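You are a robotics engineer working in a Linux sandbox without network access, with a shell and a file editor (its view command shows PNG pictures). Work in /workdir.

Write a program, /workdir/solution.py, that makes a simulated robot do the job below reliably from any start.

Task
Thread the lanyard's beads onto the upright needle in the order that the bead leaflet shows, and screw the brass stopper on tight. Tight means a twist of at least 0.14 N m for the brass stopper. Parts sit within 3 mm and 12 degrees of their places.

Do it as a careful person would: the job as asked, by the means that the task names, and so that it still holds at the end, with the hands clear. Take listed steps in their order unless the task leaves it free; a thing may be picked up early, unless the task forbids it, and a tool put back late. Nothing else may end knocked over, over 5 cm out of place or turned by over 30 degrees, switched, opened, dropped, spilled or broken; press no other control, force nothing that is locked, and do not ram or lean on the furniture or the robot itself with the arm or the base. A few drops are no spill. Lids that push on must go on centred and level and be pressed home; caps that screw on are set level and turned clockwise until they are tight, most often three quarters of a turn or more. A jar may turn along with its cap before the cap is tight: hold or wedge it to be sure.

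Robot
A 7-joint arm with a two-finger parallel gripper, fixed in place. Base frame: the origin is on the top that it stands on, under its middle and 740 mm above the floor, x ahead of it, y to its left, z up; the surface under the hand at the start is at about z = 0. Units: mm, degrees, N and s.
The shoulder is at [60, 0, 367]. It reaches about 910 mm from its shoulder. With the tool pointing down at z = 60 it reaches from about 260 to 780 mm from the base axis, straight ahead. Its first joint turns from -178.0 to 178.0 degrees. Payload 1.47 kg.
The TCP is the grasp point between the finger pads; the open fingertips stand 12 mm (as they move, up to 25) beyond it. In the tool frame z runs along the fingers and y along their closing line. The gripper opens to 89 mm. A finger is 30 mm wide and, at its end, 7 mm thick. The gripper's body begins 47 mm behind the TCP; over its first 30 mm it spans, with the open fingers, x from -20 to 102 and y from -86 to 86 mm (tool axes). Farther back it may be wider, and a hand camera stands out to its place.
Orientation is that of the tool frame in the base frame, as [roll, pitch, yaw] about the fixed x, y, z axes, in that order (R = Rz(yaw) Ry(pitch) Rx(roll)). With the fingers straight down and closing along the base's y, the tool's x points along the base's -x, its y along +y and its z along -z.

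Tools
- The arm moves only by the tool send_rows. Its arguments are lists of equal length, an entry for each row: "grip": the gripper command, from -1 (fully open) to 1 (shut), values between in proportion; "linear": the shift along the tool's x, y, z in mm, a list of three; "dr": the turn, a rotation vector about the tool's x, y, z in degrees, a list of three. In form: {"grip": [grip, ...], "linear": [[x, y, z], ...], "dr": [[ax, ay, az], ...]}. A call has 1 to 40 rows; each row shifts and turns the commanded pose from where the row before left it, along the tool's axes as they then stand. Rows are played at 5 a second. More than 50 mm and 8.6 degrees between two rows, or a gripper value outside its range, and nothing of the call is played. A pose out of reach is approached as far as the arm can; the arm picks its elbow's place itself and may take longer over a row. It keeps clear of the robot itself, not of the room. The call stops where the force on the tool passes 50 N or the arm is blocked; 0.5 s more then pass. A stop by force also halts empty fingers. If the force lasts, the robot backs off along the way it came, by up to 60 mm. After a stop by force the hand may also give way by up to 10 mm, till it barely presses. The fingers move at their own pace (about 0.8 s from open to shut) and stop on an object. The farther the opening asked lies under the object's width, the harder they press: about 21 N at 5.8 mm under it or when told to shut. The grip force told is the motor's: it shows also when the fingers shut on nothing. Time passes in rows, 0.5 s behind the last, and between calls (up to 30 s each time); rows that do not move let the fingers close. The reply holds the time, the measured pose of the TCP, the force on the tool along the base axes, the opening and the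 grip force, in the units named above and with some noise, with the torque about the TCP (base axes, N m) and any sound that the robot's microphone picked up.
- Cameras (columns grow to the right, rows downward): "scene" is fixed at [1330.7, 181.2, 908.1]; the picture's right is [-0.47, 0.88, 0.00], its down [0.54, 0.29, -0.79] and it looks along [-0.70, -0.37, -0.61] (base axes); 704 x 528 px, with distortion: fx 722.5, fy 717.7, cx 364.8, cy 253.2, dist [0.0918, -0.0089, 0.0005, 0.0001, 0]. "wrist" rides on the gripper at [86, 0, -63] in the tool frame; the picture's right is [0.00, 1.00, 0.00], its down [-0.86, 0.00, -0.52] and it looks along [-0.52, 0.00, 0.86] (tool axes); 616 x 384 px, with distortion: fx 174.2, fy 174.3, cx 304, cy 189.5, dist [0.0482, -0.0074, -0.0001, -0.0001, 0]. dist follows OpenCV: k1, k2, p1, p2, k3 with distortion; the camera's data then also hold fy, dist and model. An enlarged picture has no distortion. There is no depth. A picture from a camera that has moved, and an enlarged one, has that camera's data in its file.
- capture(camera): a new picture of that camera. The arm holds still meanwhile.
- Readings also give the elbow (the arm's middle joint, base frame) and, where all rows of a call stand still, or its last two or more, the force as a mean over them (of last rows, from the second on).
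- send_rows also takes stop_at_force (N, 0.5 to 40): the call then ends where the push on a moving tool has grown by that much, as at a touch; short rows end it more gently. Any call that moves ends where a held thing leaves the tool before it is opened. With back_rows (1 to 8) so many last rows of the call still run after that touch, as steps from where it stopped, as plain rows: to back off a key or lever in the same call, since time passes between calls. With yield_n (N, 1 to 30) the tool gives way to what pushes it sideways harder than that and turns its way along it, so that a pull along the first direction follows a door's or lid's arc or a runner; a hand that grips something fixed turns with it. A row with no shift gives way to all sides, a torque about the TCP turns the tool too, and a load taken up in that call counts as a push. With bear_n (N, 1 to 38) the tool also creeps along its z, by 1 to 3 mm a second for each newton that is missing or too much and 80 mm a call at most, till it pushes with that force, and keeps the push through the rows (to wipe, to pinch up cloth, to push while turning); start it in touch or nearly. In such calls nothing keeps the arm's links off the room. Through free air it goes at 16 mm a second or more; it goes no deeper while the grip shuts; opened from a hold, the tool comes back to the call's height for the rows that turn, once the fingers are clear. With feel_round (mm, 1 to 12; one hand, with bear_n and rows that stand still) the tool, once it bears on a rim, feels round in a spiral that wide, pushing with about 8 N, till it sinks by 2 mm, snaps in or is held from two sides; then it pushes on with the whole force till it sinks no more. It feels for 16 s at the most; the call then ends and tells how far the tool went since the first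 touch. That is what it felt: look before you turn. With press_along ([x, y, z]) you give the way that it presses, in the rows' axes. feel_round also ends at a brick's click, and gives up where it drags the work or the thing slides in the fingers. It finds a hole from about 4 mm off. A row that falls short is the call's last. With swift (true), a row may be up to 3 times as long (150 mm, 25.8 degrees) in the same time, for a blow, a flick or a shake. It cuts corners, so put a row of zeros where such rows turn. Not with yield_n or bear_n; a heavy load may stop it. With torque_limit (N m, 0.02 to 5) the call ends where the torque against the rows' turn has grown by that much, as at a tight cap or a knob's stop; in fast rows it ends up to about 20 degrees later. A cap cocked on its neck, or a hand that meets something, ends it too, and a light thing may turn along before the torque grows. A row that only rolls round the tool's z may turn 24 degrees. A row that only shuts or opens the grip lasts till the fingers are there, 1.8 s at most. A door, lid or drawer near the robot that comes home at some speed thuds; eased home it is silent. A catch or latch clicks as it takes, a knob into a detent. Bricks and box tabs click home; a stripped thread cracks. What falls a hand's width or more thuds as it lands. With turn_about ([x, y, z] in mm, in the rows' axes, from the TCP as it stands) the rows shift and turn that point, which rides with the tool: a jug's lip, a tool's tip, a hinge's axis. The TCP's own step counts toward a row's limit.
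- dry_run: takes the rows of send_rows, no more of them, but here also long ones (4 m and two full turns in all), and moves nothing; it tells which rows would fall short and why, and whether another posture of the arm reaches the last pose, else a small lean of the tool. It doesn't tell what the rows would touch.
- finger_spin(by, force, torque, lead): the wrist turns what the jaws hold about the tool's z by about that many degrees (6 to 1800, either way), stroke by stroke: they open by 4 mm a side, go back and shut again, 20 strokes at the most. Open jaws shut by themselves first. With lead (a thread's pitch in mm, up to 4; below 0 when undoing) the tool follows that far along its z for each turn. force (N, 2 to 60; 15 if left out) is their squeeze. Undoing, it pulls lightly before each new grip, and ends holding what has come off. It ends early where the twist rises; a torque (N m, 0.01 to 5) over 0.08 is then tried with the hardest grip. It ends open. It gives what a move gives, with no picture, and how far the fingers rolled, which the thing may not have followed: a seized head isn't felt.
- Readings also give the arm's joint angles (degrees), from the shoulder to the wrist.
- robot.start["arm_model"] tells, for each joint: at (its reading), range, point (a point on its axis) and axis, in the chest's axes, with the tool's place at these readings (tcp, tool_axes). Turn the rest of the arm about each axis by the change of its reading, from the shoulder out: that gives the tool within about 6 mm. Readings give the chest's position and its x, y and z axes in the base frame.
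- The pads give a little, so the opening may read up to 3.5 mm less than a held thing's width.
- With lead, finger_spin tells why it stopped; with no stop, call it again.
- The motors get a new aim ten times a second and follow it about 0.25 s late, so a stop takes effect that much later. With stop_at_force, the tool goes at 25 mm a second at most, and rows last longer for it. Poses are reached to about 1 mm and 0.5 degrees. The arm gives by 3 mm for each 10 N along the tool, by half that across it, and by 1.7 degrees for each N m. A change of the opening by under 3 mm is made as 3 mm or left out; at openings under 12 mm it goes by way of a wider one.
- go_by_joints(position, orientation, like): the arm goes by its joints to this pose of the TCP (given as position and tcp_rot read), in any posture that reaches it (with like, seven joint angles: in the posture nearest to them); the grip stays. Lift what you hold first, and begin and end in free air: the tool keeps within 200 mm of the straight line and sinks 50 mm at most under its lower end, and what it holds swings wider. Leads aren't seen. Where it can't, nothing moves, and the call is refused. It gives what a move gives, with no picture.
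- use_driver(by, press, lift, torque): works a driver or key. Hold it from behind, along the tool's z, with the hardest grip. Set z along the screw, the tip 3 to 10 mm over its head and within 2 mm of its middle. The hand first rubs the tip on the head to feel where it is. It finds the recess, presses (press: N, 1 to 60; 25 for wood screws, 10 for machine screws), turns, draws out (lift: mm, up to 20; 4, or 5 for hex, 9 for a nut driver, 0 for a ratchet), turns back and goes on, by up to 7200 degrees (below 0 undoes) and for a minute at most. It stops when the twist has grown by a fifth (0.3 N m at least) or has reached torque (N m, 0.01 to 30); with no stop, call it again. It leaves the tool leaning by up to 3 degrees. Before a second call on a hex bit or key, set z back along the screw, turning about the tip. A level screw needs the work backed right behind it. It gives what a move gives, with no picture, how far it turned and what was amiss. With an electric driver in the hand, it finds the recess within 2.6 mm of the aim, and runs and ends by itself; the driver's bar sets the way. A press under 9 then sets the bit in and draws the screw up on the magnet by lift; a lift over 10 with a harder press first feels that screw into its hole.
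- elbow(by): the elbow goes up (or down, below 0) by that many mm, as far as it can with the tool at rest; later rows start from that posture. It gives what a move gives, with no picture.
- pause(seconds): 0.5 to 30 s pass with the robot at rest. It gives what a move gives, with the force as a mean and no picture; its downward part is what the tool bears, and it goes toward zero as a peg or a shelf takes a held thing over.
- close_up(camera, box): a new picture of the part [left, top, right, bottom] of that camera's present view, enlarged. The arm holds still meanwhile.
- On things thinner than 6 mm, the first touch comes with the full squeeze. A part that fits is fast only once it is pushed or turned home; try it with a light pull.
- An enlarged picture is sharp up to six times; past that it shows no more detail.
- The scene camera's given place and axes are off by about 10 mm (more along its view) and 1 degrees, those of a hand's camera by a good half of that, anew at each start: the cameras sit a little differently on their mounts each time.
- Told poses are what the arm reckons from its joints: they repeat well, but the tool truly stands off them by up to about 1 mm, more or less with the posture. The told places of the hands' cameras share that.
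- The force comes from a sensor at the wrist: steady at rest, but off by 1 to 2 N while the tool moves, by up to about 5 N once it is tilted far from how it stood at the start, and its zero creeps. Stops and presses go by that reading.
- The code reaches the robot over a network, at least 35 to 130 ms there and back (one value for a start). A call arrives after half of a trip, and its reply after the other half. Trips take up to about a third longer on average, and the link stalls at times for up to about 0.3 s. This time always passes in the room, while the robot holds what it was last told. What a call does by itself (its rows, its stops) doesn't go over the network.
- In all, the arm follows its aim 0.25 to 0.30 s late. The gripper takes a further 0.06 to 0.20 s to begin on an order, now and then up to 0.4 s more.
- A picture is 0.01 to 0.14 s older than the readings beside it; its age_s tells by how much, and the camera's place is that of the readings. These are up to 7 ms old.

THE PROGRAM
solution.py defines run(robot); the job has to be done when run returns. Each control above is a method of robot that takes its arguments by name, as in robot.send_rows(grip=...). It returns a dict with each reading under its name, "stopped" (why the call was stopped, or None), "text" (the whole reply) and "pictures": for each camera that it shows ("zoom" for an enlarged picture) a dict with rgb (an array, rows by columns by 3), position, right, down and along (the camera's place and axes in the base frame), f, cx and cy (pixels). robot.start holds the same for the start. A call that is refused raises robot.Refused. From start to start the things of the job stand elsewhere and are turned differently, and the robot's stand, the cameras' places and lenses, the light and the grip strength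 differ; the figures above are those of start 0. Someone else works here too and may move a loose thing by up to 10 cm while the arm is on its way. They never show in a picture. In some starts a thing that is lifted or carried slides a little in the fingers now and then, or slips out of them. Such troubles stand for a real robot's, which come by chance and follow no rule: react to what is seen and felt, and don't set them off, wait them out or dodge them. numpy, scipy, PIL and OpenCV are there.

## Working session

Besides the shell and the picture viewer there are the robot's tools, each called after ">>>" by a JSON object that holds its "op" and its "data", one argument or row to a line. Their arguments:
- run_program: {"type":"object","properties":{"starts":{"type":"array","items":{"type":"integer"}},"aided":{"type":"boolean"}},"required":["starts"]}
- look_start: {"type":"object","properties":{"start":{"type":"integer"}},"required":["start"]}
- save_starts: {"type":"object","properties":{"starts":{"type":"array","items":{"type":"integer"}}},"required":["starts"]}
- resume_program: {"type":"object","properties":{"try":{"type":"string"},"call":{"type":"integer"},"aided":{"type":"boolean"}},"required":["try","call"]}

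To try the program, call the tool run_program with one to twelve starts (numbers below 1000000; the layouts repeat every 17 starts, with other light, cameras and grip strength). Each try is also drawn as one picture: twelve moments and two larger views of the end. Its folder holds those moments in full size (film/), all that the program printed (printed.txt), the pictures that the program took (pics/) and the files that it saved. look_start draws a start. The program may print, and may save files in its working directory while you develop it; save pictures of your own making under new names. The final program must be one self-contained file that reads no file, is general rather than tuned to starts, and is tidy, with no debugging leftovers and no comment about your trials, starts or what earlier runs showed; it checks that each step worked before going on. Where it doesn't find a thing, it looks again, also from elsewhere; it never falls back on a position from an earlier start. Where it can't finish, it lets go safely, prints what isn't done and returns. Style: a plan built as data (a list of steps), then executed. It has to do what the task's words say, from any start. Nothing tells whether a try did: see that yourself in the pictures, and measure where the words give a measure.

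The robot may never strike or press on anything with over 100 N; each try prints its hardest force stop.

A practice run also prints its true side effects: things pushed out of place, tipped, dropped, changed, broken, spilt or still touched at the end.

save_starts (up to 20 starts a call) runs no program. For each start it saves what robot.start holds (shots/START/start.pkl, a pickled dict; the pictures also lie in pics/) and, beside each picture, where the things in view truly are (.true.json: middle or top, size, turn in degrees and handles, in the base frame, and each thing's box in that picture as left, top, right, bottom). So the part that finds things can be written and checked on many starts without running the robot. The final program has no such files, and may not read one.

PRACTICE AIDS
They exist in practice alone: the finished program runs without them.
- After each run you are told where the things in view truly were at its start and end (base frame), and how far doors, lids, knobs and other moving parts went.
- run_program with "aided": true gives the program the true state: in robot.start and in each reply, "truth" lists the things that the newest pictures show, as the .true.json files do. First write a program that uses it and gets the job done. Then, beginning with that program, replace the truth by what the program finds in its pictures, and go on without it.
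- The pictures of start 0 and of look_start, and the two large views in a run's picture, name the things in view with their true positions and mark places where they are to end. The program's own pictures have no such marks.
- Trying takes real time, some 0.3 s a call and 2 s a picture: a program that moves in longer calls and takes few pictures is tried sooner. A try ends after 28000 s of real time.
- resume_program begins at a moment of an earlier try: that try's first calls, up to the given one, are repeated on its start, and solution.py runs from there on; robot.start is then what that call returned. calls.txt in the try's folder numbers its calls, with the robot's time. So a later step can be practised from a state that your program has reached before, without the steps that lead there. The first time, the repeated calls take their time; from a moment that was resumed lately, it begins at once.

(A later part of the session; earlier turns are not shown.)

```bash
cd /workdir && head -c 29000 src/g_job.py
```

```text
# ---------------------------------------------------------------- the job

SURVEY_STATIONS = ((-70.0, 120.0, 90.0), (60.0, 100.0, 0.0), (60.0, -100.0, 0.0), (-70.0, -120.0, -90.0))
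NEEDLE_STATIONS = ((((-100, 0), (100, 0), (0, 70), (0, -70)), 0), (((-50, -60), (50, 60)), 20), (((-130, 0), (130, 0)), -20))
ENTRY_OFFSETS = ((0.0, 0.0), (-1.5, 0.0), (0.0, 1.5), (0.0, -1.5), (1.3, 0.0), (-1.5, 1.8), (-1.5, -1.8))
HOVER, HELD_DEPTH, OUTWARD_GIVE = 45.0, 19.0, 0.4
TOUCH_FORCE, PUSH_FORCE = 3.0, 4.5
ATTEMPTS = 14


class Job:
    def __init__(self, robot):
        self.robot, self.arm = robot, Arm(robot)
        self.camera = HandCamera(self.arm)
        self.wood = self.bench = self.hold = self.needle_yaw = None
        self.landmarks, self.order, self.table_heights = [], [], []

    # ------------------------------------------------------------ moving about

    def travel(self, goal, rest=0):
        """Goes to a pose over the lowest way that is clear."""
        arm, without = self.arm, self.hold and self.hold.part
        obstacles = self.bench.obstacles(without)
        for height in (LOW_HEIGHT, TRAVEL_HEIGHT, SURVEY_HEIGHT):
            start, end = (pose.raised_to(max(pose.position[2], height)) for pose in (arm.pose, goal))
            crossing = arm.way_to(end, start, step=15.0)
            known = height == SURVEY_HEIGHT or all(self.bench.behind_leaflet_foot(pose.position) < 20 for pose in crossing)
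            if known and all(self.bench.clearance(pose, arm.opening, obstacles) > 10 for pose in crossing):
                break
        arm.pass_through([start, end, goal], 25.0 if self.hold else 40.0, rest)

    def view_from(self, points, rate, places):
        """Goes to the best rated pose over those places from which the points can be seen."""
        obstacles, now = self.bench.obstacles(), self.arm.pose
        poses = [radial_pose(place, spin, lean) for place in places for spin in range(-135, 136, 15)
                 for lean in (0, 15, 30) if lean * abs(spin) < 1400]
        poses = [pose for pose in poses if self.camera.sees(pose, points).all()]
        for pose in sorted(poses, key=lambda pose: rate(self.camera.placed(pose).origin) + pose.lean / 60
                           + apart(pose.position, now.position) / 800 + abs(pose.spin - now.spin) / 300):
            if self.bench.behind_leaflet_foot(pose.position) < -30 and self.bench.clearance(pose, FULL_OPENING, obstacles) > 15:
                self.travel(pose, rest=1)
                return
        raise Mishap("there is no place to look from")

    def look_at(self, point, earlier=()):
        """A close-up of something on the table, from another side than the earlier views."""
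        def rate(eye):
            toward = unit(eye - point)
            nearest = max([toward @ unit(view.origin - point) for view in earlier], default=0.0)
            return abs(np.degrees(np.arccos(toward[2])) - 32) / 20 + 6 * max(0, nearest - 0.68) + 3 * self.bench.hides(eye, point)

        self.view_from(point[None], rate, point * [1, 1, 0] + lattice([-270, -270, TRAVEL_HEIGHT], [270, 270, TRAVEL_HEIGHT], 60.0))
        return self.camera.around(point, 30.0)

    def look_down(self, place, spin):
        """Two pictures that together show the table around a place."""
        pose = radial_pose(within_reach(place, SURVEY_HEIGHT), spin)
        if self.bench:
            self.travel(pose, rest=1)
        else:
            self.arm.move(pose, rest=1)
        return [self.camera.part(np.array([column, 0.29]) * self.camera.size, 2.0) for column in (0.31, 0.68)]

    def stations_around(self, place, spread=1.0):
        outward = bearing(place - SHOULDER)
        return [(place + spread * (out * heading(outward) + left * heading(outward + 90)), spin)
                for out, left, spin in SURVEY_STATIONS]

    # ------------------------------------------------------------ getting to know the table

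    def first_sight_of_block(self):
        """Where the needle's block roughly is."""
        pictures, facing = self.robot.start["pictures"], bearing(self.arm.position - SHOULDER)
        for swing in (0, 45, -45, 90, -90, None):
            for view in (View(pictures["scene"]), View(pictures["wrist"])):
                found = find_block(view, table_colour([view]))
                if found:
                    yield found[0]
            if swing is not None:
                self.arm.unfold_to(radial_pose(at_height(SHOULDER + 330 * heading(facing + swing), SURVEY_HEIGHT + 50)))
                pictures = {name: self.robot.capture(camera=name)["pictures"][name] for name in ("scene", "wrist")}

    def survey(self):
        for guess in self.first_sight_of_block():
            self.arm.unfold_to(radial_pose(within_reach(guess, SURVEY_HEIGHT + 40)))
            views = [view for station in self.stations_around(guess) for view in self.look_down(*station)]
            self.wood = table_colour(views)
            sightings = [sighting for view in views for sighting in sight_parts(view, self.wood)]
            self.landmarks = [(group, 8.0, 2.0, 0.6) for group in grouped(sightings, 28.0) if len(group) > 1]
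            if len(self.landmarks) < 4:
                continue
            calibrate(self.camera.mount, self.landmarks)
            blocks = [block for block in (find_block(view, self.wood) for view in views) if block]
            if len(blocks) < 2:
                continue
            middle, yaws = np.median([block[0] for block in blocks], axis=0), np.array([block[1] for block in blocks])
            board = find_board(views, self.wood, middle)
            if board:
                self.bench = Bench(middle, yaws[0] + np.median(wrap(yaws - yaws[0], 180)), board, views, self.wood)
                self.note(sightings)
                return
        raise Failure("the needle and the leaflet were not found")

    def note(self, sightings):
        """Adds the things sighted to the loose parts, unless they are known or are no parts."""
        bench = self.bench
        for group in sorted(grouped(sightings, 14.0), key=lambda group: (group[0].family == "black", -len(group))):
            place, family = middle_of(group), group[0].family
            drawn = -5 < bench.behind_leaflet_foot(place) and all(bench.hides(one.view.origin, place) for one in group)
            metal = family == "black" and not bench.over_block(place, BLOCK_HALF) and bench.over_block(place, TABS_HALF, 4.0)
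            threaded = any(np.linalg.norm(np.cross(one.view.rays(one.pixel)[0], at_height(bench.needle, z) - one.view.origin)) < 9
                           for one in group for z in np.arange(BLOCK_TOP, bench.stack_top, 5.0))
            if not (drawn or metal or threaded or any(apart(part.place, place) < 14 for part in bench.parts)):
                bench.parts.append(Part(family, place))

    def measure_needle(self):
        """Finds the needle's tip from several sides, which also settles the camera's mount.

        The last look has the tip where a held part will be, so that the camera errs alike on both.
        """
        bench, views = self.bench, []
        tip = at_height(bench.needle, NEEDLE_TOP - NEEDLE_RADIUS)

        def cluttered(pose):
            eye = self.camera.placed(pose).origin
            behind = [eye + (point - eye) * eye[2] / (eye[2] - point[2])
                      for point in (tip, pose.raised_to(TRAVEL_HEIGHT).position - HELD_DEPTH * UP)]
            return round(sum(1 - bench.bare_share(place, 40) + sum(apart(part.place, place) < 40 for part in bench.parts)
                             for place in behind), 1)

        def look(spin, aside, z):
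            poses = [radial_pose(at_height(tip, z), spin + change) for change in (0, 15, -15, 30, -30)]
            self.travel(min((pose.shifted(aside * pose.rotation[:, 1]) for pose in poses), key=cluttered), rest=2)
            views.append(self.camera.around(tip, 14.0))

        def sight(within):
            return [Sighting("tip", find_needle_tip(view, tip, within), view) for view in views]

        for stations, last_spin in NEEDLE_STATIONS:
            for spin, aside in stations:
                look(spin, aside, TRAVEL_HEIGHT)
            tip = calibrate(self.camera.mount, self.landmarks + [(sight(9.0), tip[2], 0.5, 0.15)])[-1]
            look(last_spin, 0, tip[2] + HELD_DEPTH)
            seen = sight(2.0)
            tip = calibrate(self.camera.mount, self.landmarks + [(seen, NEEDLE_TOP - NEEDLE_RADIUS, 0.5, 0.15)])[-1]
            places = np.array([one.view.on_plane(one.pixel, tip[2])[0] for one in seen])
            agree = np.linalg.norm(places - tip, axis=1) < 0.6
            if agree[-1] and agree.sum() >= 4:
                bench.needle, self.needle_yaw = at_height(places[-1], 0.0), self.arm.pose.yaw
                return
            tip = at_height(bench.needle, NEEDLE_TOP - NEEDLE_RADIUS)
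        raise Failure("the needle's tip was not found")

    def read_badges(self, slant):
        """What the beads on the leaflet look like, in their order; None for those that cannot be read."""
        board = self.bench.board
        badges = np.array([badge_points(board, panel) for panel in BEAD_PANELS])
        normal = unit(np.cross(board.points(0, 1) - board.points(0, 0), board.points(1, 0) - board.points(0, 0)))

        def rate(eye):
            return -4000 * ((eye - badges) @ normal / ((eye - badges) ** 2).sum(1)).min()

        places = lattice([-240, slant - 40, SURVEY_HEIGHT], [-60, slant + 40, SURVEY_HEIGHT], 40.0)
        self.view_from(board.points(*lattice([60, 10], [410, 130], 400.0).T), rate, board.foot + places @ turn(UP, board.back).T)
        likenesses = {}
        for columns in ((0, 1, 2), (3, 4)):
            panels = [panel for panel in BEAD_PANELS if panel % PANELS_IN_A_ROW in columns]
            corners = [badge_points(board, panel, *lattice([-22, -22], [22, 22], 44.0).T) for panel in panels]
            view = self.camera.around(np.concatenate(corners), 0.0)
            likenesses.update({panel: read_badge(view, board, panel) for panel in panels})
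        return [likenesses[panel] for panel in BEAD_PANELS]

    def size_up(self, part):
        """What an upright part looks like, and its pose for each shape; None if nothing is there."""
        def rate(eye):
            return max(0, np.degrees(np.arccos(unit(eye - part.place)[2])) - 30) / 8 + 3 * self.bench.hides(eye, part.place)

        pose = self.arm.pose
        if not self.camera.sees(pose, part.place, 25.0) or rate(self.camera.placed(pose).origin) > 0.9:
            self.view_from(part.place + lattice([-40, -40, 0], [40, 40, 0], 80.0), rate,
                           part.place * [1, 1, 0] + lattice([-240, -240, 300], [240, 240, 300], 80.0))
        outline = outline_near(self.camera.around(part.place, 25.0), part.family, part.place, 15.0, self.wood)
        if outline is None:
            return None
        guess = outline.view.on_plane(outline.middle, 8.0)[0]
        fits = {shape: fit_upright(shape, [outline], guess, resting_on(0.0)) for shape in (*BEADS, STOPPER)}
        return Likeness(colour_within(outline, self.wood), {shape: fit.misfit for shape, fit in fits.items()}), fits

    def take_stock(self):
        """Reads the leaflet and finds a part for each of its pictures."""
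        bench, sized = self.bench, {}
        for slant, spread in ((0, 0.0), (50, 1.4), (-50, 0.6), (0, 1.8)):
            if spread:
                for station in self.stations_around(bench.needle, spread):
                    self.glance(*station)
            wanted = self.read_badges(slant) + [Likeness("yellow", {STOPPER: 0.1})]
            waiting = list(bench.parts)
            while waiting:
                part = min(waiting, key=lambda part: apart(part.place, self.camera.placed(self.arm.pose).origin))
                waiting.remove(part)
                sized[part] = self.size_up(part)
            bench.parts = [part for part in bench.parts if sized[part]]
            pairs = all(wanted) and pair_up(wanted, [sized[part][0] for part in bench.parts])
            if pairs:
                for index, item in pairs:
                    part = bench.parts[index]
                    part.item, part.fit = item, sized[part][1][item.shape]
                    part.place = part.fit.centre
                self.order = [item for _, item in pairs[:-1]]
                return
        raise Failure("the parts on the table could not be matched with the leaflet")

    def glance(self, place, spin=0.0):
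        """Looks down on a place, keeping in front of the leaflet, and notes the parts around it."""
        too_far = max(0.0, self.bench.behind_leaflet_foot(place) + 40)
        views = self.look_down(place - too_far * heading(self.bench.board.back), spin)
        self.note([sighting for view in views for sighting in sight_parts(view, self.wood)])

    # ------------------------------------------------------------ finding a part

    def examine(self, part, item):
        """Looks at a part from several sides to learn its pose. Forgets it if it is not there."""
        bench, views, seen, fit = self.bench, [], [], None
        shapes = {other.shape for other in (*self.order, BRASS_STOPPER) if other.family == part.family}
        while len(views) < 4 and (len(seen) < 2 or len(seen) < 3 and fit.tilt > 0):
            views.append(self.look_at(part.place, views))
            outline = outline_near(views[-1], part.family, part.place, 22.0, self.wood)
            if outline is None and not seen:
                break
            if outline:
                seen.append(outline)
                part.place = outline.view.on_plane(outline.middle, part.place[2])[0]
            if len(seen) > 1:
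                guess = crossing_point(seen)
                fit = min((fit_any_way(shape, seen, guess, resting_on(bench.ground_at(guess))) for shape in shapes),
                          key=lambda fit: fit.score)
        if fit is None or fit.misfit > 0.45:
            bench.parts.remove(part)
            return
        colours = [colour_within(outline, self.wood) for outline in seen]
        part.item, part.fit, part.place = Item(max(colours, key=colours.count), fit.shape), fit, fit.centre

    def searches(self, near):
        """Takes one look after another, ever farther from a place, and notes the parts that each shows."""
        needle = self.bench.needle
        stations = [(near, 0.0), *self.stations_around(needle), None, *self.stations_around(needle, 2.2), None]
        for station in stations:
            if station:
                self.glance(*station)
            else:
                self.note(self.sight_from_afar())
            yield

    def sight_from_afar(self):
        """What the fixed camera shows, shifted so that the block is where it belongs."""
        view = View(self.robot.capture(camera="scene")["pictures"]["scene"])
        wood = table_colour([view])
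        block = find_block(view, wood)
        if block and apart(block[0], self.bench.needle) < 40:
            view.told_origin += at_height(self.bench.needle - block[0], 0.0)
        return sight_parts(view, wood)

    def locate(self, item, near):
        """A part that is the item, with its pose."""
        def candidates():
            parts = [part for part in self.bench.parts
                     if part.item == item or part.item is None and part.family == item.family]
            return sorted(parts, key=lambda part: (part.item is None, part.fit is None, apart(part.place, near)))

        for _ in chain([None], self.searches(near)):
            while candidates():
                part = candidates()[0]
                if part.fit:
                    return part
                self.examine(part, item)
        raise Failure(f"the {item} was not found")

    # ------------------------------------------------------------ handling a part

    def touch_down(self, pose, slack):
        """Sinks straight to a pose until something is touched. Returns how far above the pose that was."""
        arm = self.arm
        if not arm.move(pose.shifted(slack * UP), step=5.0, stop_at_force=TOUCH_FORCE + 1):
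            arm.move(pose.shifted(-6 * UP), step=1.2, stop_at_force=TOUCH_FORCE)
        return arm.position[2] - pose.position[2]

    def pick(self, part, grasp):
        """Takes a part, after a last look from close by."""
        arm, old = self.arm, part.fit
        arm.set_opening(grasp.opening, wait=False)
        self.travel(grasp.pose_at(old).shifted(HOVER * UP), rest=1)
        outline = outline_near(self.camera.around(old.centre, 24.0), part.family, old.centre, 20.0, self.wood)
        part.fit = None
        if outline is None:
            self.bench.parts.remove(part)
            raise Mishap("it is no longer there")
        ground = resting_on(self.bench.ground_at(old.centre))
        fit = best_fit(old.shape, [outline], old.frame @ frames_from(range(-8, 9, 2), [0], [0]), old.centre, ground)
        part.place = fit.centre
        if fit.misfit > 0.35 or apart(fit.centre, old.centre) > 5:
            raise Mishap("it has moved")
        if fit.shape.has_flats and fit.tilt == 0:
            grasp = replace(grasp, yaw=grasp.yaw + wrap(bearing(fit.frame[:, 0]) - bearing(old.frame[:, 0])))
        pose = grasp.pose_at(fit)
        closing = (FINGER_TIP - finger_tip(grasp.opening)) * np.cos(np.radians(grasp.lean))
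        arm.move(pose.shifted((HOVER - 10) * UP))
        table = self.touch_down(pose.shifted(-(FINGER_LIFT + closing) * UP), 4.0)
        if table > 3.5:
            raise Mishap("a finger came down on something")
        self.table_heights.append(table)
        arm.move(pose.shifted(table * UP), rest=1)
        arm.close()
        width = fit.shape.reach(fit.frame, pose.rotation[:, 1]) * 2
        if not width - 3.5 < arm.opening < width + 2:
            arm.set_opening(grasp.opening)
            raise Mishap("the fingers did not close on it")
        centre = (fit.centre + (table - np.median(self.table_heights)) * UP - arm.position) @ arm.rotation
        self.hold = Hold(part, fit.shape, centre * [1, 0, 1], arm.rotation.T @ fit.frame)
        arm.holding = True
        return fit

    def let_go(self):
        self.arm.holding = False
        self.arm.set_opening(max(self.arm.opening, self.hold.shape.width) + 13)
        self.hold = None

    def put_down(self, lean, spin):
        """Sets the held part on a free spot, or on another one if the table is not felt there."""
        arm, hold, spoilt = self.arm, self.hold, []
        for _ in range(3):
            pose = choose_spot(self.bench, hold, lean, spin, arm.position, spoilt)
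            if pose is None:
                raise Failure("there is no free spot on the table")
            if lean > 45 and arm.pose.lean < 30:
                self.travel(replace(pose, lean=20.0).raised_to(TRAVEL_HEIGHT))
            self.travel(pose.shifted(25 * UP))
            if -4.5 < self.touch_down(pose.shifted(np.median(self.table_heights) * UP), 5.0) < 8:
                break
            spoilt.append(hold.centre_at(pose))
        arm.nudge(0.5 * UP)
        hold.part.place, hold.part.fit = at_height(hold.centre_at(arm.pose), 8.0), None
        self.let_go()
        if lean > 45:
            self.travel(replace(pose, lean=20.0).raised_to(TRAVEL_HEIGHT))

    def relay(self, grasp, fit):
        """Sets the held part down where, and so that, it can be taken better."""
        if grasp.purpose == "erect":
            self.put_down(min(grasp.lean + fit.tilt, STEEPEST_LEAN), 0.0)
        else:
            lying = wrap(grasp.yaw - bearing(fit.axis)) if 0 < fit.tilt < 150 and grasp.lean == 0 else 0.0
            self.put_down(grasp.lean, float(np.clip(lying, -120, 120)))

    def bring_over_needle(self):
        """Carries the held part to the needle, with any flats in line with the block, and looks how it is held."""
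        arm, hold, bench = self.arm, self.hold, self.bench
        yaw = self.needle_yaw
        if hold.shape.has_flats:
            flat = bearing(Pose(bench.needle, yaw).rotation @ hold.frame[:, 0])
            yaw += wrap(bench.block_yaw - flat, 60.0)
        self.travel(Pose(at_height(bench.needle, TRAVEL_HEIGHT), yaw), rest=1)
        expected = hold.centre_at(arm.pose)
        outline = outline_in_hand(self.camera.around(expected, 20.0), expected, arm.opening, self.wood)
        fit = outline and fit_in_hand(hold.shape, outline, expected, arm.rotation @ hold.frame, arm.rotation[:, 1])
        if fit is None or fit.tilt > 0 or fit.misfit > 0.3 or np.linalg.norm(fit.centre - expected) > 2.0:
            raise Mishap("it has shifted in the fingers")
        return Pose(arm.position - fit.centre + at_height(bench.needle, NEEDLE_TOP + hold.shape.half_height), yaw)

    def sink_to(self, z, step):
        """Goes down to a height in gentle pushes, for as long as each push gains some way."""
        arm = self.arm
        for _ in range(6):
            before = arm.position[2]
            if before < z + 1 or not arm.nudge((z - before) * UP, step, stop_at_force=PUSH_FORCE) \
                    or arm.position[2] > before - 0.5:
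                break

    def enter(self, depth):
        """Lowers the held part so deep onto the needle, aiming a little aside each time that it does not go on.

        Returns the TCP's height at which the part's underside is level with the tip.
        """
        arm = self.arm
        for offset in ENTRY_OFFSETS:
            level = self.bring_over_needle()
            aim = level.rotation[:, :2] @ offset - OUTWARD_GIVE * heading(bearing(level.position - SHOULDER))
            arm.move(level.shifted(aim + 3 * UP), step=12.0, rest=1)
            self.sink_to(level.position[2] - depth, 1.5)
            if arm.position[2] < level.position[2] - depth + 2:
                return level.position[2]
        raise Mishap("it did not go onto the needle")

    def on_needle(self, item):
        """Whether the item is seen as the top of the stack."""
        bench = self.bench
        centre = at_height(bench.needle, bench.stack_top + item.shape.half_height)
        for change in (0, 70, -70):
            pose = Pose(at_height(bench.needle, TRAVEL_HEIGHT), self.needle_yaw + change)
            self.travel(pose.shifted(max(0.0, 0.7 * (TRAVEL_HEIGHT + 63 - centre[2]) - 86) * pose.rotation[:, 0]), rest=1)
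            if seen_on_needle(self.camera.around(centre, 24.0), item, centre, self.wood):
                return True
        return False

    def slide_on(self):
        """Leads the held bead down the needle, as far as the stack and the palm allow, and lets it go."""
        level = self.enter(9.0)
        self.sink_to(max(level - (NEEDLE_TOP - self.bench.stack_top) + 4, NEEDLE_TOP - 34), 5.0)
        self.let_go()

    def start_thread(self):
        """Sets the held stopper on the needle and gives it its first turn."""
        self.enter(5.5)
        self.arm.nudge(-5 * UP, step=1.0, stop_at_force=TOUCH_FORCE)
        self.hold, self.arm.holding = None, False
        self.arm.spin(360)

    def mount(self, item, put_on):
        """Gets the item onto the needle, starting over whenever something goes wrong on the way."""
        bench, tried, near = self.bench, [], self.bench.needle
        for _ in range(ATTEMPTS):
            try:
                part = self.locate(item, near)
                near, grasp = part.place, choose_grasp(bench, part, tried)
                if grasp is None:
                    raise Failure(f"there is no room to take the {item}")
                tried.append(grasp)
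                fit = self.pick(part, grasp)
                if grasp.purpose != "thread":
                    self.relay(grasp, fit)
                    tried.clear()
                    continue
                put_on()
                bench.parts.remove(part)
            except Mishap as mishap:
                print(f"  {item}: {mishap}")
                near, lost = self.arm.position, isinstance(mishap, Dropped)
                self.recover()
                if not lost or apart(near, bench.needle) > 8:
                    continue
            if self.on_needle(item):
                bench.stack_top += 2 * item.shape.half_height
                return
            print(f"  {item}: it is not on the needle")
        raise Failure(f"the {item} could not be put on")

    def stopper_gap(self):
        """How far the stopper stands above the top bead, or None where it cannot be made out."""
        seat = at_height(self.bench.needle, self.bench.stack_top - STOPPER.half_height)
        for change in (0, 60, -60):
            self.travel(Pose(at_height(seat, TRAVEL_HEIGHT), self.needle_yaw + change), rest=1)
            outline = outline_near(self.camera.around(seat, 24.0), BRASS_STOPPER.family, seat, 12.0, self.wood)
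            fit = outline and fit_upright(STOPPER, [outline], seat, standing_over(seat))
            if fit and fit.misfit < 0.5:
                return fit.centre[2] - seat[2]
        return None

    def tighten(self):
        """Turns the stopper until it takes the torque and sits on the top bead."""
        arm, bench = self.arm, self.bench
        underside = bench.stack_top - 2 * STOPPER.half_height
        for _ in range(6):
            arm.set_opening(STOPPER.width + 12)
            self.travel(Pose(at_height(bench.needle, underside + FINGER_TIP + 5.5), self.needle_yaw), rest=1)
            if not arm.spin(1080):
                continue
            arm.set_opening(STOPPER.width + 14)
            gap = self.stopper_gap()
            if gap is not None and gap < 2.0:
                return
            print("  the stopper turns hard but is not seen to be seated")
        raise Failure("the stopper did not come tight")

    def empty_hand(self):
        """Opens the hand low over the table if anything is between the fingers or their links."""
        for _ in range(2):
            self.arm.holding = False
            if self.hold and self.arm.opening > 1.5:
                try:
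                    self.put_down(0.0, 0.0)
                except Mishap as mishap:
                    print(f"  {mishap}")

    def recover(self):
        """Empties the hand after a mishap and looks at the table around where it happened."""
        bench, place = self.bench, self.arm.position
        self.empty_hand()
        if self.hold is None:
            self.glance(place)
            return
        lost = self.hold.part
        bench.parts.remove(lost)
        known = list(bench.parts)
        self.glance(self.arm.position)
        if any(part.family == lost.family and part not in known for part in bench.parts):
            self.hold = None
        else:
            self.put_down(0.0, 0.0)

    def withdraw(self):
        """Leaves the hand empty, open and high above the table."""
        arm = self.arm
        self.empty_hand()
        arm.move(arm.pose.raised_to(max(arm.position[2], 300.0)))
        arm.set_opening(FULL_OPENING)


# ---------------------------------------------------------------- the plan

@dataclass(frozen=True)
class Step:
    text: str
    action: object
    arguments: tuple = ()


def preparation(job):
    return [Step("find the needle, the leaflet and the loose parts", job.survey),
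            Step("measure the needle's tip", job.measure_needle),
            Step("read the leaflet and match the parts with it", job.take_stock)]


def assembly(job):
    return [*(Step(f"thread the {item}", job.mount, (item, job.slide_on)) for item in job.order),
            Step("set the brass stopper on the thread", job.mount, (BRASS_STOPPER, job.start_thread)),
            Step("screw the brass stopper tight", job.tighten)]


def execute(plan, errors):
    """Carries out the steps in their order. Returns whether all of them were done."""
    for index, step in enumerate(plan):
        print(step.text)
        try:
            step.action(*step.arguments)
        except errors as error:
            print(f"Stopped: {error}. Not done: " + "; ".join(left.text for left in plan[index:]))
            return False
    return True


def run(robot):
    job, errors = Job(robot), (Failure, robot.Refused)
    done = execute(preparation(job), errors)
    if not done:
        print("No bead is threaded and the stopper is not on.")
    done = done and execute(assembly(job), errors)
    if execute([Step("take the hand clear", job.withdraw)], errors) and done:
        print("The beads are threaded and the stopper is tight.")
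```

```bash
cd /workdir && tail -c +29001 src/g_job.py
```

```text
(no output)
```

```bash
cd /workdir && cat src/b_view.py src/c_find.py
```

```text
# ---------------------------------------------------------------- pictures

def values_at(image, pixels):
    """The image at a grid of pixels; nan outside of it."""
    return cv2.remap(image.astype(np.float32), pixels.clip(-9, 9999).astype(np.float32), None, cv2.INTER_LINEAR,
                     borderMode=cv2.BORDER_CONSTANT, borderValue=(np.nan,) * 4)


class View:
    """A picture with its camera. mount is the error of the told camera pose: a shift and a turn."""

    def __init__(self, picture, mount=None):
        self.rgb = np.asarray(picture["rgb"], np.float32)
        self.height, self.width = self.rgb.shape[:2]
        self.focal = float(picture["f"])
        self.matrix = np.array([[self.focal, 0, picture["cx"]],
                                [0, picture.get("fy", self.focal), picture["cy"]], [0, 0, 1.0]])
        self.distortion = np.array(picture.get("dist", np.zeros(5)), float)
        self.told_origin = np.array(picture["position"], float)
        self.told_axes = np.array([picture["right"], picture["down"], picture["along"]], float).T
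        self.mount = np.zeros(6) if mount is None else mount

    @property
    def origin(self):
        return self.told_origin + self.told_axes @ self.mount[:3]

    @property
    def axes(self):
        return self.told_axes @ turn(self.mount[3:], 1.0)

    def own_rays(self, pixels):
        flat = cv2.undistortPoints(np.array(pixels, float).reshape(-1, 1, 2), self.matrix, self.distortion)
        return unit(np.column_stack([flat[:, 0], np.ones(len(flat))]))

    def rays(self, pixels):
        return self.own_rays(pixels) @ self.axes.T

    def on_plane(self, pixels, z):
        rays = self.rays(pixels)
        return self.origin + rays * ((z - self.origin[2]) / np.minimum(rays[:, 2:], -1e-3))

    def own_pixels(self, points):
        flat = points[..., :2] / np.maximum(points[..., 2:], 1e-3)
        square = np.minimum((flat ** 2).sum(-1, keepdims=True), 5.0)
        flat = flat * (1 + self.distortion[0] * square + self.distortion[1] * square ** 2)
        return flat * np.diag(self.matrix)[:2] + self.matrix[:2, 2]

    def pixels(self, points):
        return self.own_pixels((np.asarray(points, float) - self.origin) @ self.axes)

    def scale(self, point):
        """Pixels for each mm at that point."""
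        return self.focal / max((point - self.origin) @ self.axes[:, 2], 1.0)

    def shows(self, points, margin=0.0):
        pixels = self.pixels(points)
        return ((pixels >= margin) & (pixels <= np.array([self.width, self.height]) - 1 - margin)).all(-1)

    def sample(self, image, points):
        """The image at a grid of places in the room; nan where they are out of the picture."""
        return values_at(image, self.pixels(points))


class HandCamera:
    """Takes pictures with the wrist camera and foretells what it would see from other poses."""

    def __init__(self, arm):
        self.arm = arm
        self.mount = np.zeros(6)
        self.model = View(arm.reading["pictures"]["wrist"], self.mount)
        self.size = np.array([self.model.width, self.model.height])
        self.offset = arm.rotation.T @ (self.model.told_origin - arm.position)
        self.tilt = arm.rotation.T @ self.model.told_axes

    def placed(self, pose):
        view = copy(self.model)
        view.told_origin, view.told_axes = pose.position + pose.rotation @ self.offset, pose.rotation @ self.tilt
        return view

    def sees(self, pose, points, margin=12.0):
        """Which points would be in the picture and clear of the hand."""
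        view = self.placed(pose)
        rays = (np.asarray(points, float) - view.origin) @ pose.rotation
        return view.shows(points, margin) & (rays[..., 2] > 0) & (-rays[..., 0] < CLEAR_OF_HAND * rays[..., 2])

    def part(self, middle, zoom):
        """A picture enlarged about a pixel of the whole view."""
        box = np.ceil(self.size / zoom)
        corner = np.clip(np.round(middle - box / 2), 0, self.size - box)
        reply = self.arm.robot.close_up(camera="wrist", box=[int(edge) for edge in (*corner, *(corner + box))])
        return View(reply["pictures"]["zoom"], self.mount)

    def around(self, points, margin):
        """The largest picture that shows the points with so many mm around them."""
        view, points = self.placed(self.arm.pose), np.atleast_2d(points)
        pixels = view.pixels(points[:, None] + margin * np.vstack([view.axes.T[:2], -view.axes.T[:2]])).reshape(-1, 2)
        zoom = (self.size / np.ptp(pixels, axis=0)).min()
        return self.part((pixels.min(0) + pixels.max(0)) / 2, np.clip(zoom, 1.0, SHARPEST_ZOOM))


def table_colour(views):
    """The median of the pixels in the pictures' middles that look like light wood."""
    pixels = np.concatenate([view.rgb[view.height // 5:-view.height // 3:2, view.width // 4:-view.width // 4:2]
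                             .reshape(-1, 3) for view in views])
    red, green, blue = pixels.T
    wooden = (green > 70) & (red > 1.05 * green) & (red < 1.4 * green) & (blue > 0.55 * green) & (blue < 0.83 * green)
    return np.median(pixels[wooden] if wooden.any() else pixels, axis=0)


def wood_in(rgb, wood):
    """The table's colour at the brightness that it has in this picture."""
    shares = rgb[::4, ::4].reshape(-1, 3) / wood
    shades = shares.mean(1)[(np.ptp(shares, axis=1) < 0.16 * shares.mean(1)) & (shares.mean(1) > 0.3)]
    return wood * np.median(shades) if len(shades) > 100 else wood


def tones(rgb, wood, blur=0.7):
    """Log redness, log blueness and log brightness of each pixel; all are zero for the table."""
    logs = np.log((cv2.GaussianBlur(rgb, (0, 0), blur) + 10) / (wood + 10))
    return logs[..., 0] - logs[..., 1], logs[..., 2] - logs[..., 1], logs.mean(-1)


def colour_masks(rgb, wood):
    """Which pixels have each family of colours."""
    red, blue, light = tones(rgb, wood)
    bare = (abs(red) < 0.14) & (blue > -0.3) & (blue < 0.08) & (light > -0.85)
    return {
        "table": bare,
        "paper": (abs(red + 0.04) < 0.1) & (blue > 0.1) & (blue < 0.36) & (light > -0.3),
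        "block": (red > 0.1) & (red < 0.62) & (abs(blue) < 0.25) & (light < -0.35),
        "reddish": (red > 0.36) & (red + 0.3 * blue > 0.2) & (red + 0.55 * light > 0.12),
        "yellowish": (blue < -0.42) & (red > -0.12) & (red + 0.3 * blue <= 0.2),
        "green": (red < -0.17) & (blue < 0.08),
        "blue": (blue > 0.4) & (red < 0.02),
        "black": (abs(red + 0.03) < 0.17) & (abs(blue - 0.05) < 0.35) & ((light < -0.95) | ((blue > 0.08) & (light < -0.3))),
    }


def disc_kernel(radius):
    size = 2 * max(int(round(radius)), 1) + 1
    return cv2.getStructuringElement(cv2.MORPH_ELLIPSE, (size, size))


def outlines(mask, smallest):
    contours, _ = cv2.findContours(mask.astype(np.uint8), cv2.RETR_EXTERNAL, cv2.CHAIN_APPROX_NONE)
    return [contour[:, 0] for contour in contours if cv2.contourArea(contour) >= smallest]


def patches(mask, scale, widest):
    """The outlines in a mask. A patch wider than so many mm is cut apart at its narrow places."""
    def filled(outline):
        return cv2.fillPoly(np.zeros(mask.shape, np.uint8), [outline], 1)

    kernel = disc_kernel(4.0 * scale)
    for outline in outlines(mask, 20):
        if 2 * cv2.minEnclosingCircle(outline)[1] < widest * scale:
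            yield outline
        else:
            for core in outlines(cv2.erode(filled(outline), kernel), 1):
                yield from outlines(cv2.dilate(filled(core), kernel), 20)


def share_around(mask, outline, near, far):
    """The share of the mask in a band from near to far pixels outside an outline."""
    low = np.maximum(outline.min(0) - int(far) - 1, 0).astype(int)
    high = (outline.max(0) + int(far) + 2).astype(int)
    window = mask[low[1]:high[1], low[0]:high[0]]
    outside = np.ones(window.shape, np.uint8)
    cv2.fillConvexPoly(outside, cv2.convexHull((outline - low).astype(np.int32)), 0)
    distance = cv2.distanceTransform(outside, cv2.DIST_L2, 3)
    band = (distance > near) & (distance <= far)
    return float(window[band].mean()) if band.any() else 0.0


def find_block(view, wood):
    """The middle of the top and the bearing of the long side of the needle's block, or None."""
    masks = colour_masks(view.rgb, wood)
    best, least = None, 1.0
    for outline in outlines(cv2.morphologyEx(masks["block"].astype(np.uint8), cv2.MORPH_OPEN, disc_kernel(2)), 120):
        flat = view.on_plane(outline, BLOCK_TOP)[:, :2].astype(np.float32)
        middle, sides, angle = cv2.minAreaRect(flat)
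        middle = at_height(middle, BLOCK_TOP)
        scale = view.scale(middle)
        misfit = np.abs(np.sort(sides)[::-1] - 2 * BLOCK_HALF).max() / 30
        if misfit < 1:
            misfit += 1.5 * (1 - share_around(masks["table"], outline, 3 * scale, 30 * scale))
        if misfit < least:
            best, least = (middle, angle + 90.0 * (sides[1] > sides[0])), misfit
    return best


@dataclass(frozen=True)
class Board:
    """A leaning leaflet: the middle of its foot edge and the bearing in which it leans back."""
    foot: np.ndarray
    back: float

    def points(self, across, down):
        """Places on the page, in mm from its top left corner."""
        right = heading(self.back - 90)
        rising = np.sin(np.radians(BOARD_LEAN)) * heading(self.back) + np.cos(np.radians(BOARD_LEAN)) * UP
        across, down = np.asarray(across, float)[..., None], np.asarray(down, float)[..., None]
        return self.foot + (across - BOARD_WIDTH / 2) * right + (BOARD_HEIGHT - down) * rising


def find_board(views, wood, near):
    """The leaflet whose foot edge best faces a place from close by, or None."""
    cell, half = 3.0, 170
    steps = np.arange(-half, half + 1) * cell
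    grid = at_height(near, 0.0) + np.stack([*np.meshgrid(steps, steps), np.zeros((len(steps),) * 2)], -1)
    total, count = np.zeros(grid.shape[:2]), np.zeros(grid.shape[:2])
    for view in views:
        masks = colour_masks(view.rgb, wood)
        seen = np.nan_to_num(view.sample(masks["paper"].astype(float) - masks["table"], grid))
        total, count = total + seen, count + abs(seen)
    paper = (total / np.maximum(count, 1)).astype(np.float32)
    length, found = int(BOARD_WIDTH / cell), []
    for back in np.arange(0.0, 360.0, 1.0):
        axes = np.column_stack([heading(back)[:2], heading(back - 90)[:2]])
        warp = np.column_stack([axes, half - axes @ [0, half]])
        turned = cv2.warpAffine(paper, warp, (half * 2 // 3, 2 * half + 1), flags=cv2.INTER_LINEAR | cv2.WARP_INVERSE_MAP)
        strip = cv2.blur(turned, (3, 1))
        edge = np.roll(strip, -2, 1) - np.roll(strip, 2, 1)
        edge[:, :12] = edge[:, -3:] = 0
        whole, end = cv2.blur(edge, (1, length)), cv2.blur(edge, (1, 9))
        score = whole - 0.15 * (np.roll(end, length // 2 + 5, 0) + np.roll(end, -length // 2 - 5, 0))
        score[:length // 2 + 10] = score[-length // 2 - 10:] = 0
        row, column = np.unravel_index(np.argmax(score), score.shape)
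        foot = at_height(near[:2] + axes @ [column * cell, (row - half) * cell], 0.0)
        found.append((score[row, column], Board(foot, back)))
    score, board = max(found, key=lambda entry: entry[0])
    return board if score > 0.9 else None


@dataclass(frozen=True)
class Sighting:
    family: str
    pixel: np.ndarray
    view: View

    @property
    def place(self):
        return self.view.on_plane(self.pixel, 8.0)[0]


FAMILIES = ("reddish", "yellowish", "green", "blue", "black")


def sight_parts(view, wood):
    """Bead-sized patches of one colour family that stand mostly on bare table."""
    masks = colour_masks(view.rgb, wood)
    ground = masks["table"] | masks["block"]
    scale = view.focal / view.origin[2]
    sightings = []
    for family in FAMILIES:
        mask = cv2.morphologyEx(masks[family].astype(np.uint8), cv2.MORPH_CLOSE, disc_kernel(1.2 * scale))
        for outline in patches(mask, scale, 34.0):
            hull = cv2.convexHull(outline)
            moments = cv2.moments(hull)
            pixel = np.array([moments["m10"], moments["m01"]]) / moments["m00"]
            ray, rim = view.rays(pixel)[0], view.rays(hull[:, 0])
            if ray[2] > -0.45 or hull.min() < 2 or (hull.max(0) > [view.width - 3, view.height - 3]).any():
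                continue
            distance = (8.0 - view.origin[2]) / ray[2]
            side = unit(np.cross(ray, view.axes[:, 1]))
            flat = distance * np.column_stack([rim @ side, rim @ np.cross(ray, side)])
            narrow, wide = sorted(np.array(cv2.minAreaRect(flat.astype(np.float32))[1]) + distance / view.focal)
            if not (13 < narrow and 16 < wide < 31 and cv2.contourArea(outline) > 0.7 * moments["m00"]):
                continue
            local = view.scale(view.origin + distance * ray)
            if share_around(ground, outline, 2 + 2 * local, 2 + 12 * local) > 0.6:
                sightings.append(Sighting(family, pixel, view))
    return sightings



def grouped(sightings, within):
    """The sightings sorted into lists that each show one thing."""
    groups = []
    for sighting in sightings:
        near = [group for group in groups if group[0].family == sighting.family
                and apart(middle_of(group), sighting.place) < within]
        if near:
            min(near, key=lambda group: apart(middle_of(group), sighting.place)).append(sighting)
        else:
            groups.append([sighting])
    return groups


def middle_of(sightings):
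    return np.mean([sighting.place for sighting in sightings], axis=0)


def calibrate(mount, landmarks):
    """Sets the mount so that the sightings of each landmark agree, and returns the landmarks' places.

    A landmark is its sightings, its height and the doubt (mm) of that height and of one sighting.
    """
    rows = [(index, sighting.view, sighting.view.own_rays(sighting.pixel)[0], doubt)
            for index, (sightings, _, _, doubt) in enumerate(landmarks) for sighting in sightings]
    index, views, rays, doubts = (np.array(column) for column in zip(*rows))
    origins, axes = np.array([view.told_origin for view in views]), np.array([view.told_axes for view in views])
    heights, height_doubts = np.array([landmark[1:3] for landmark in landmarks]).T

    def misfit(values):
        places = values[6:].reshape(-1, 3)
        own = (np.einsum("ni,nij->nj", places[index] - origins, axes) - values[:3]) @ turn(values[3:6], 1.0)
        return np.concatenate([(np.cross(own, rays) / doubts[:, None]).ravel(), values[:6] / MOUNT_DOUBT,
                               (places[:, 2] - heights) / height_doubts])

    first = [np.mean([sighting.view.on_plane(sighting.pixel, height)[0] for sighting in sightings], axis=0)
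             for sightings, height, _, _ in landmarks]
    values = np.concatenate([mount, np.ravel(first)])
    for loss in ("soft_l1", "cauchy"):
        values = least_squares(misfit, values, loss=loss, f_scale=2.0).x
    mount[:] = values[:6]
    return values[6:].reshape(-1, 3)
```

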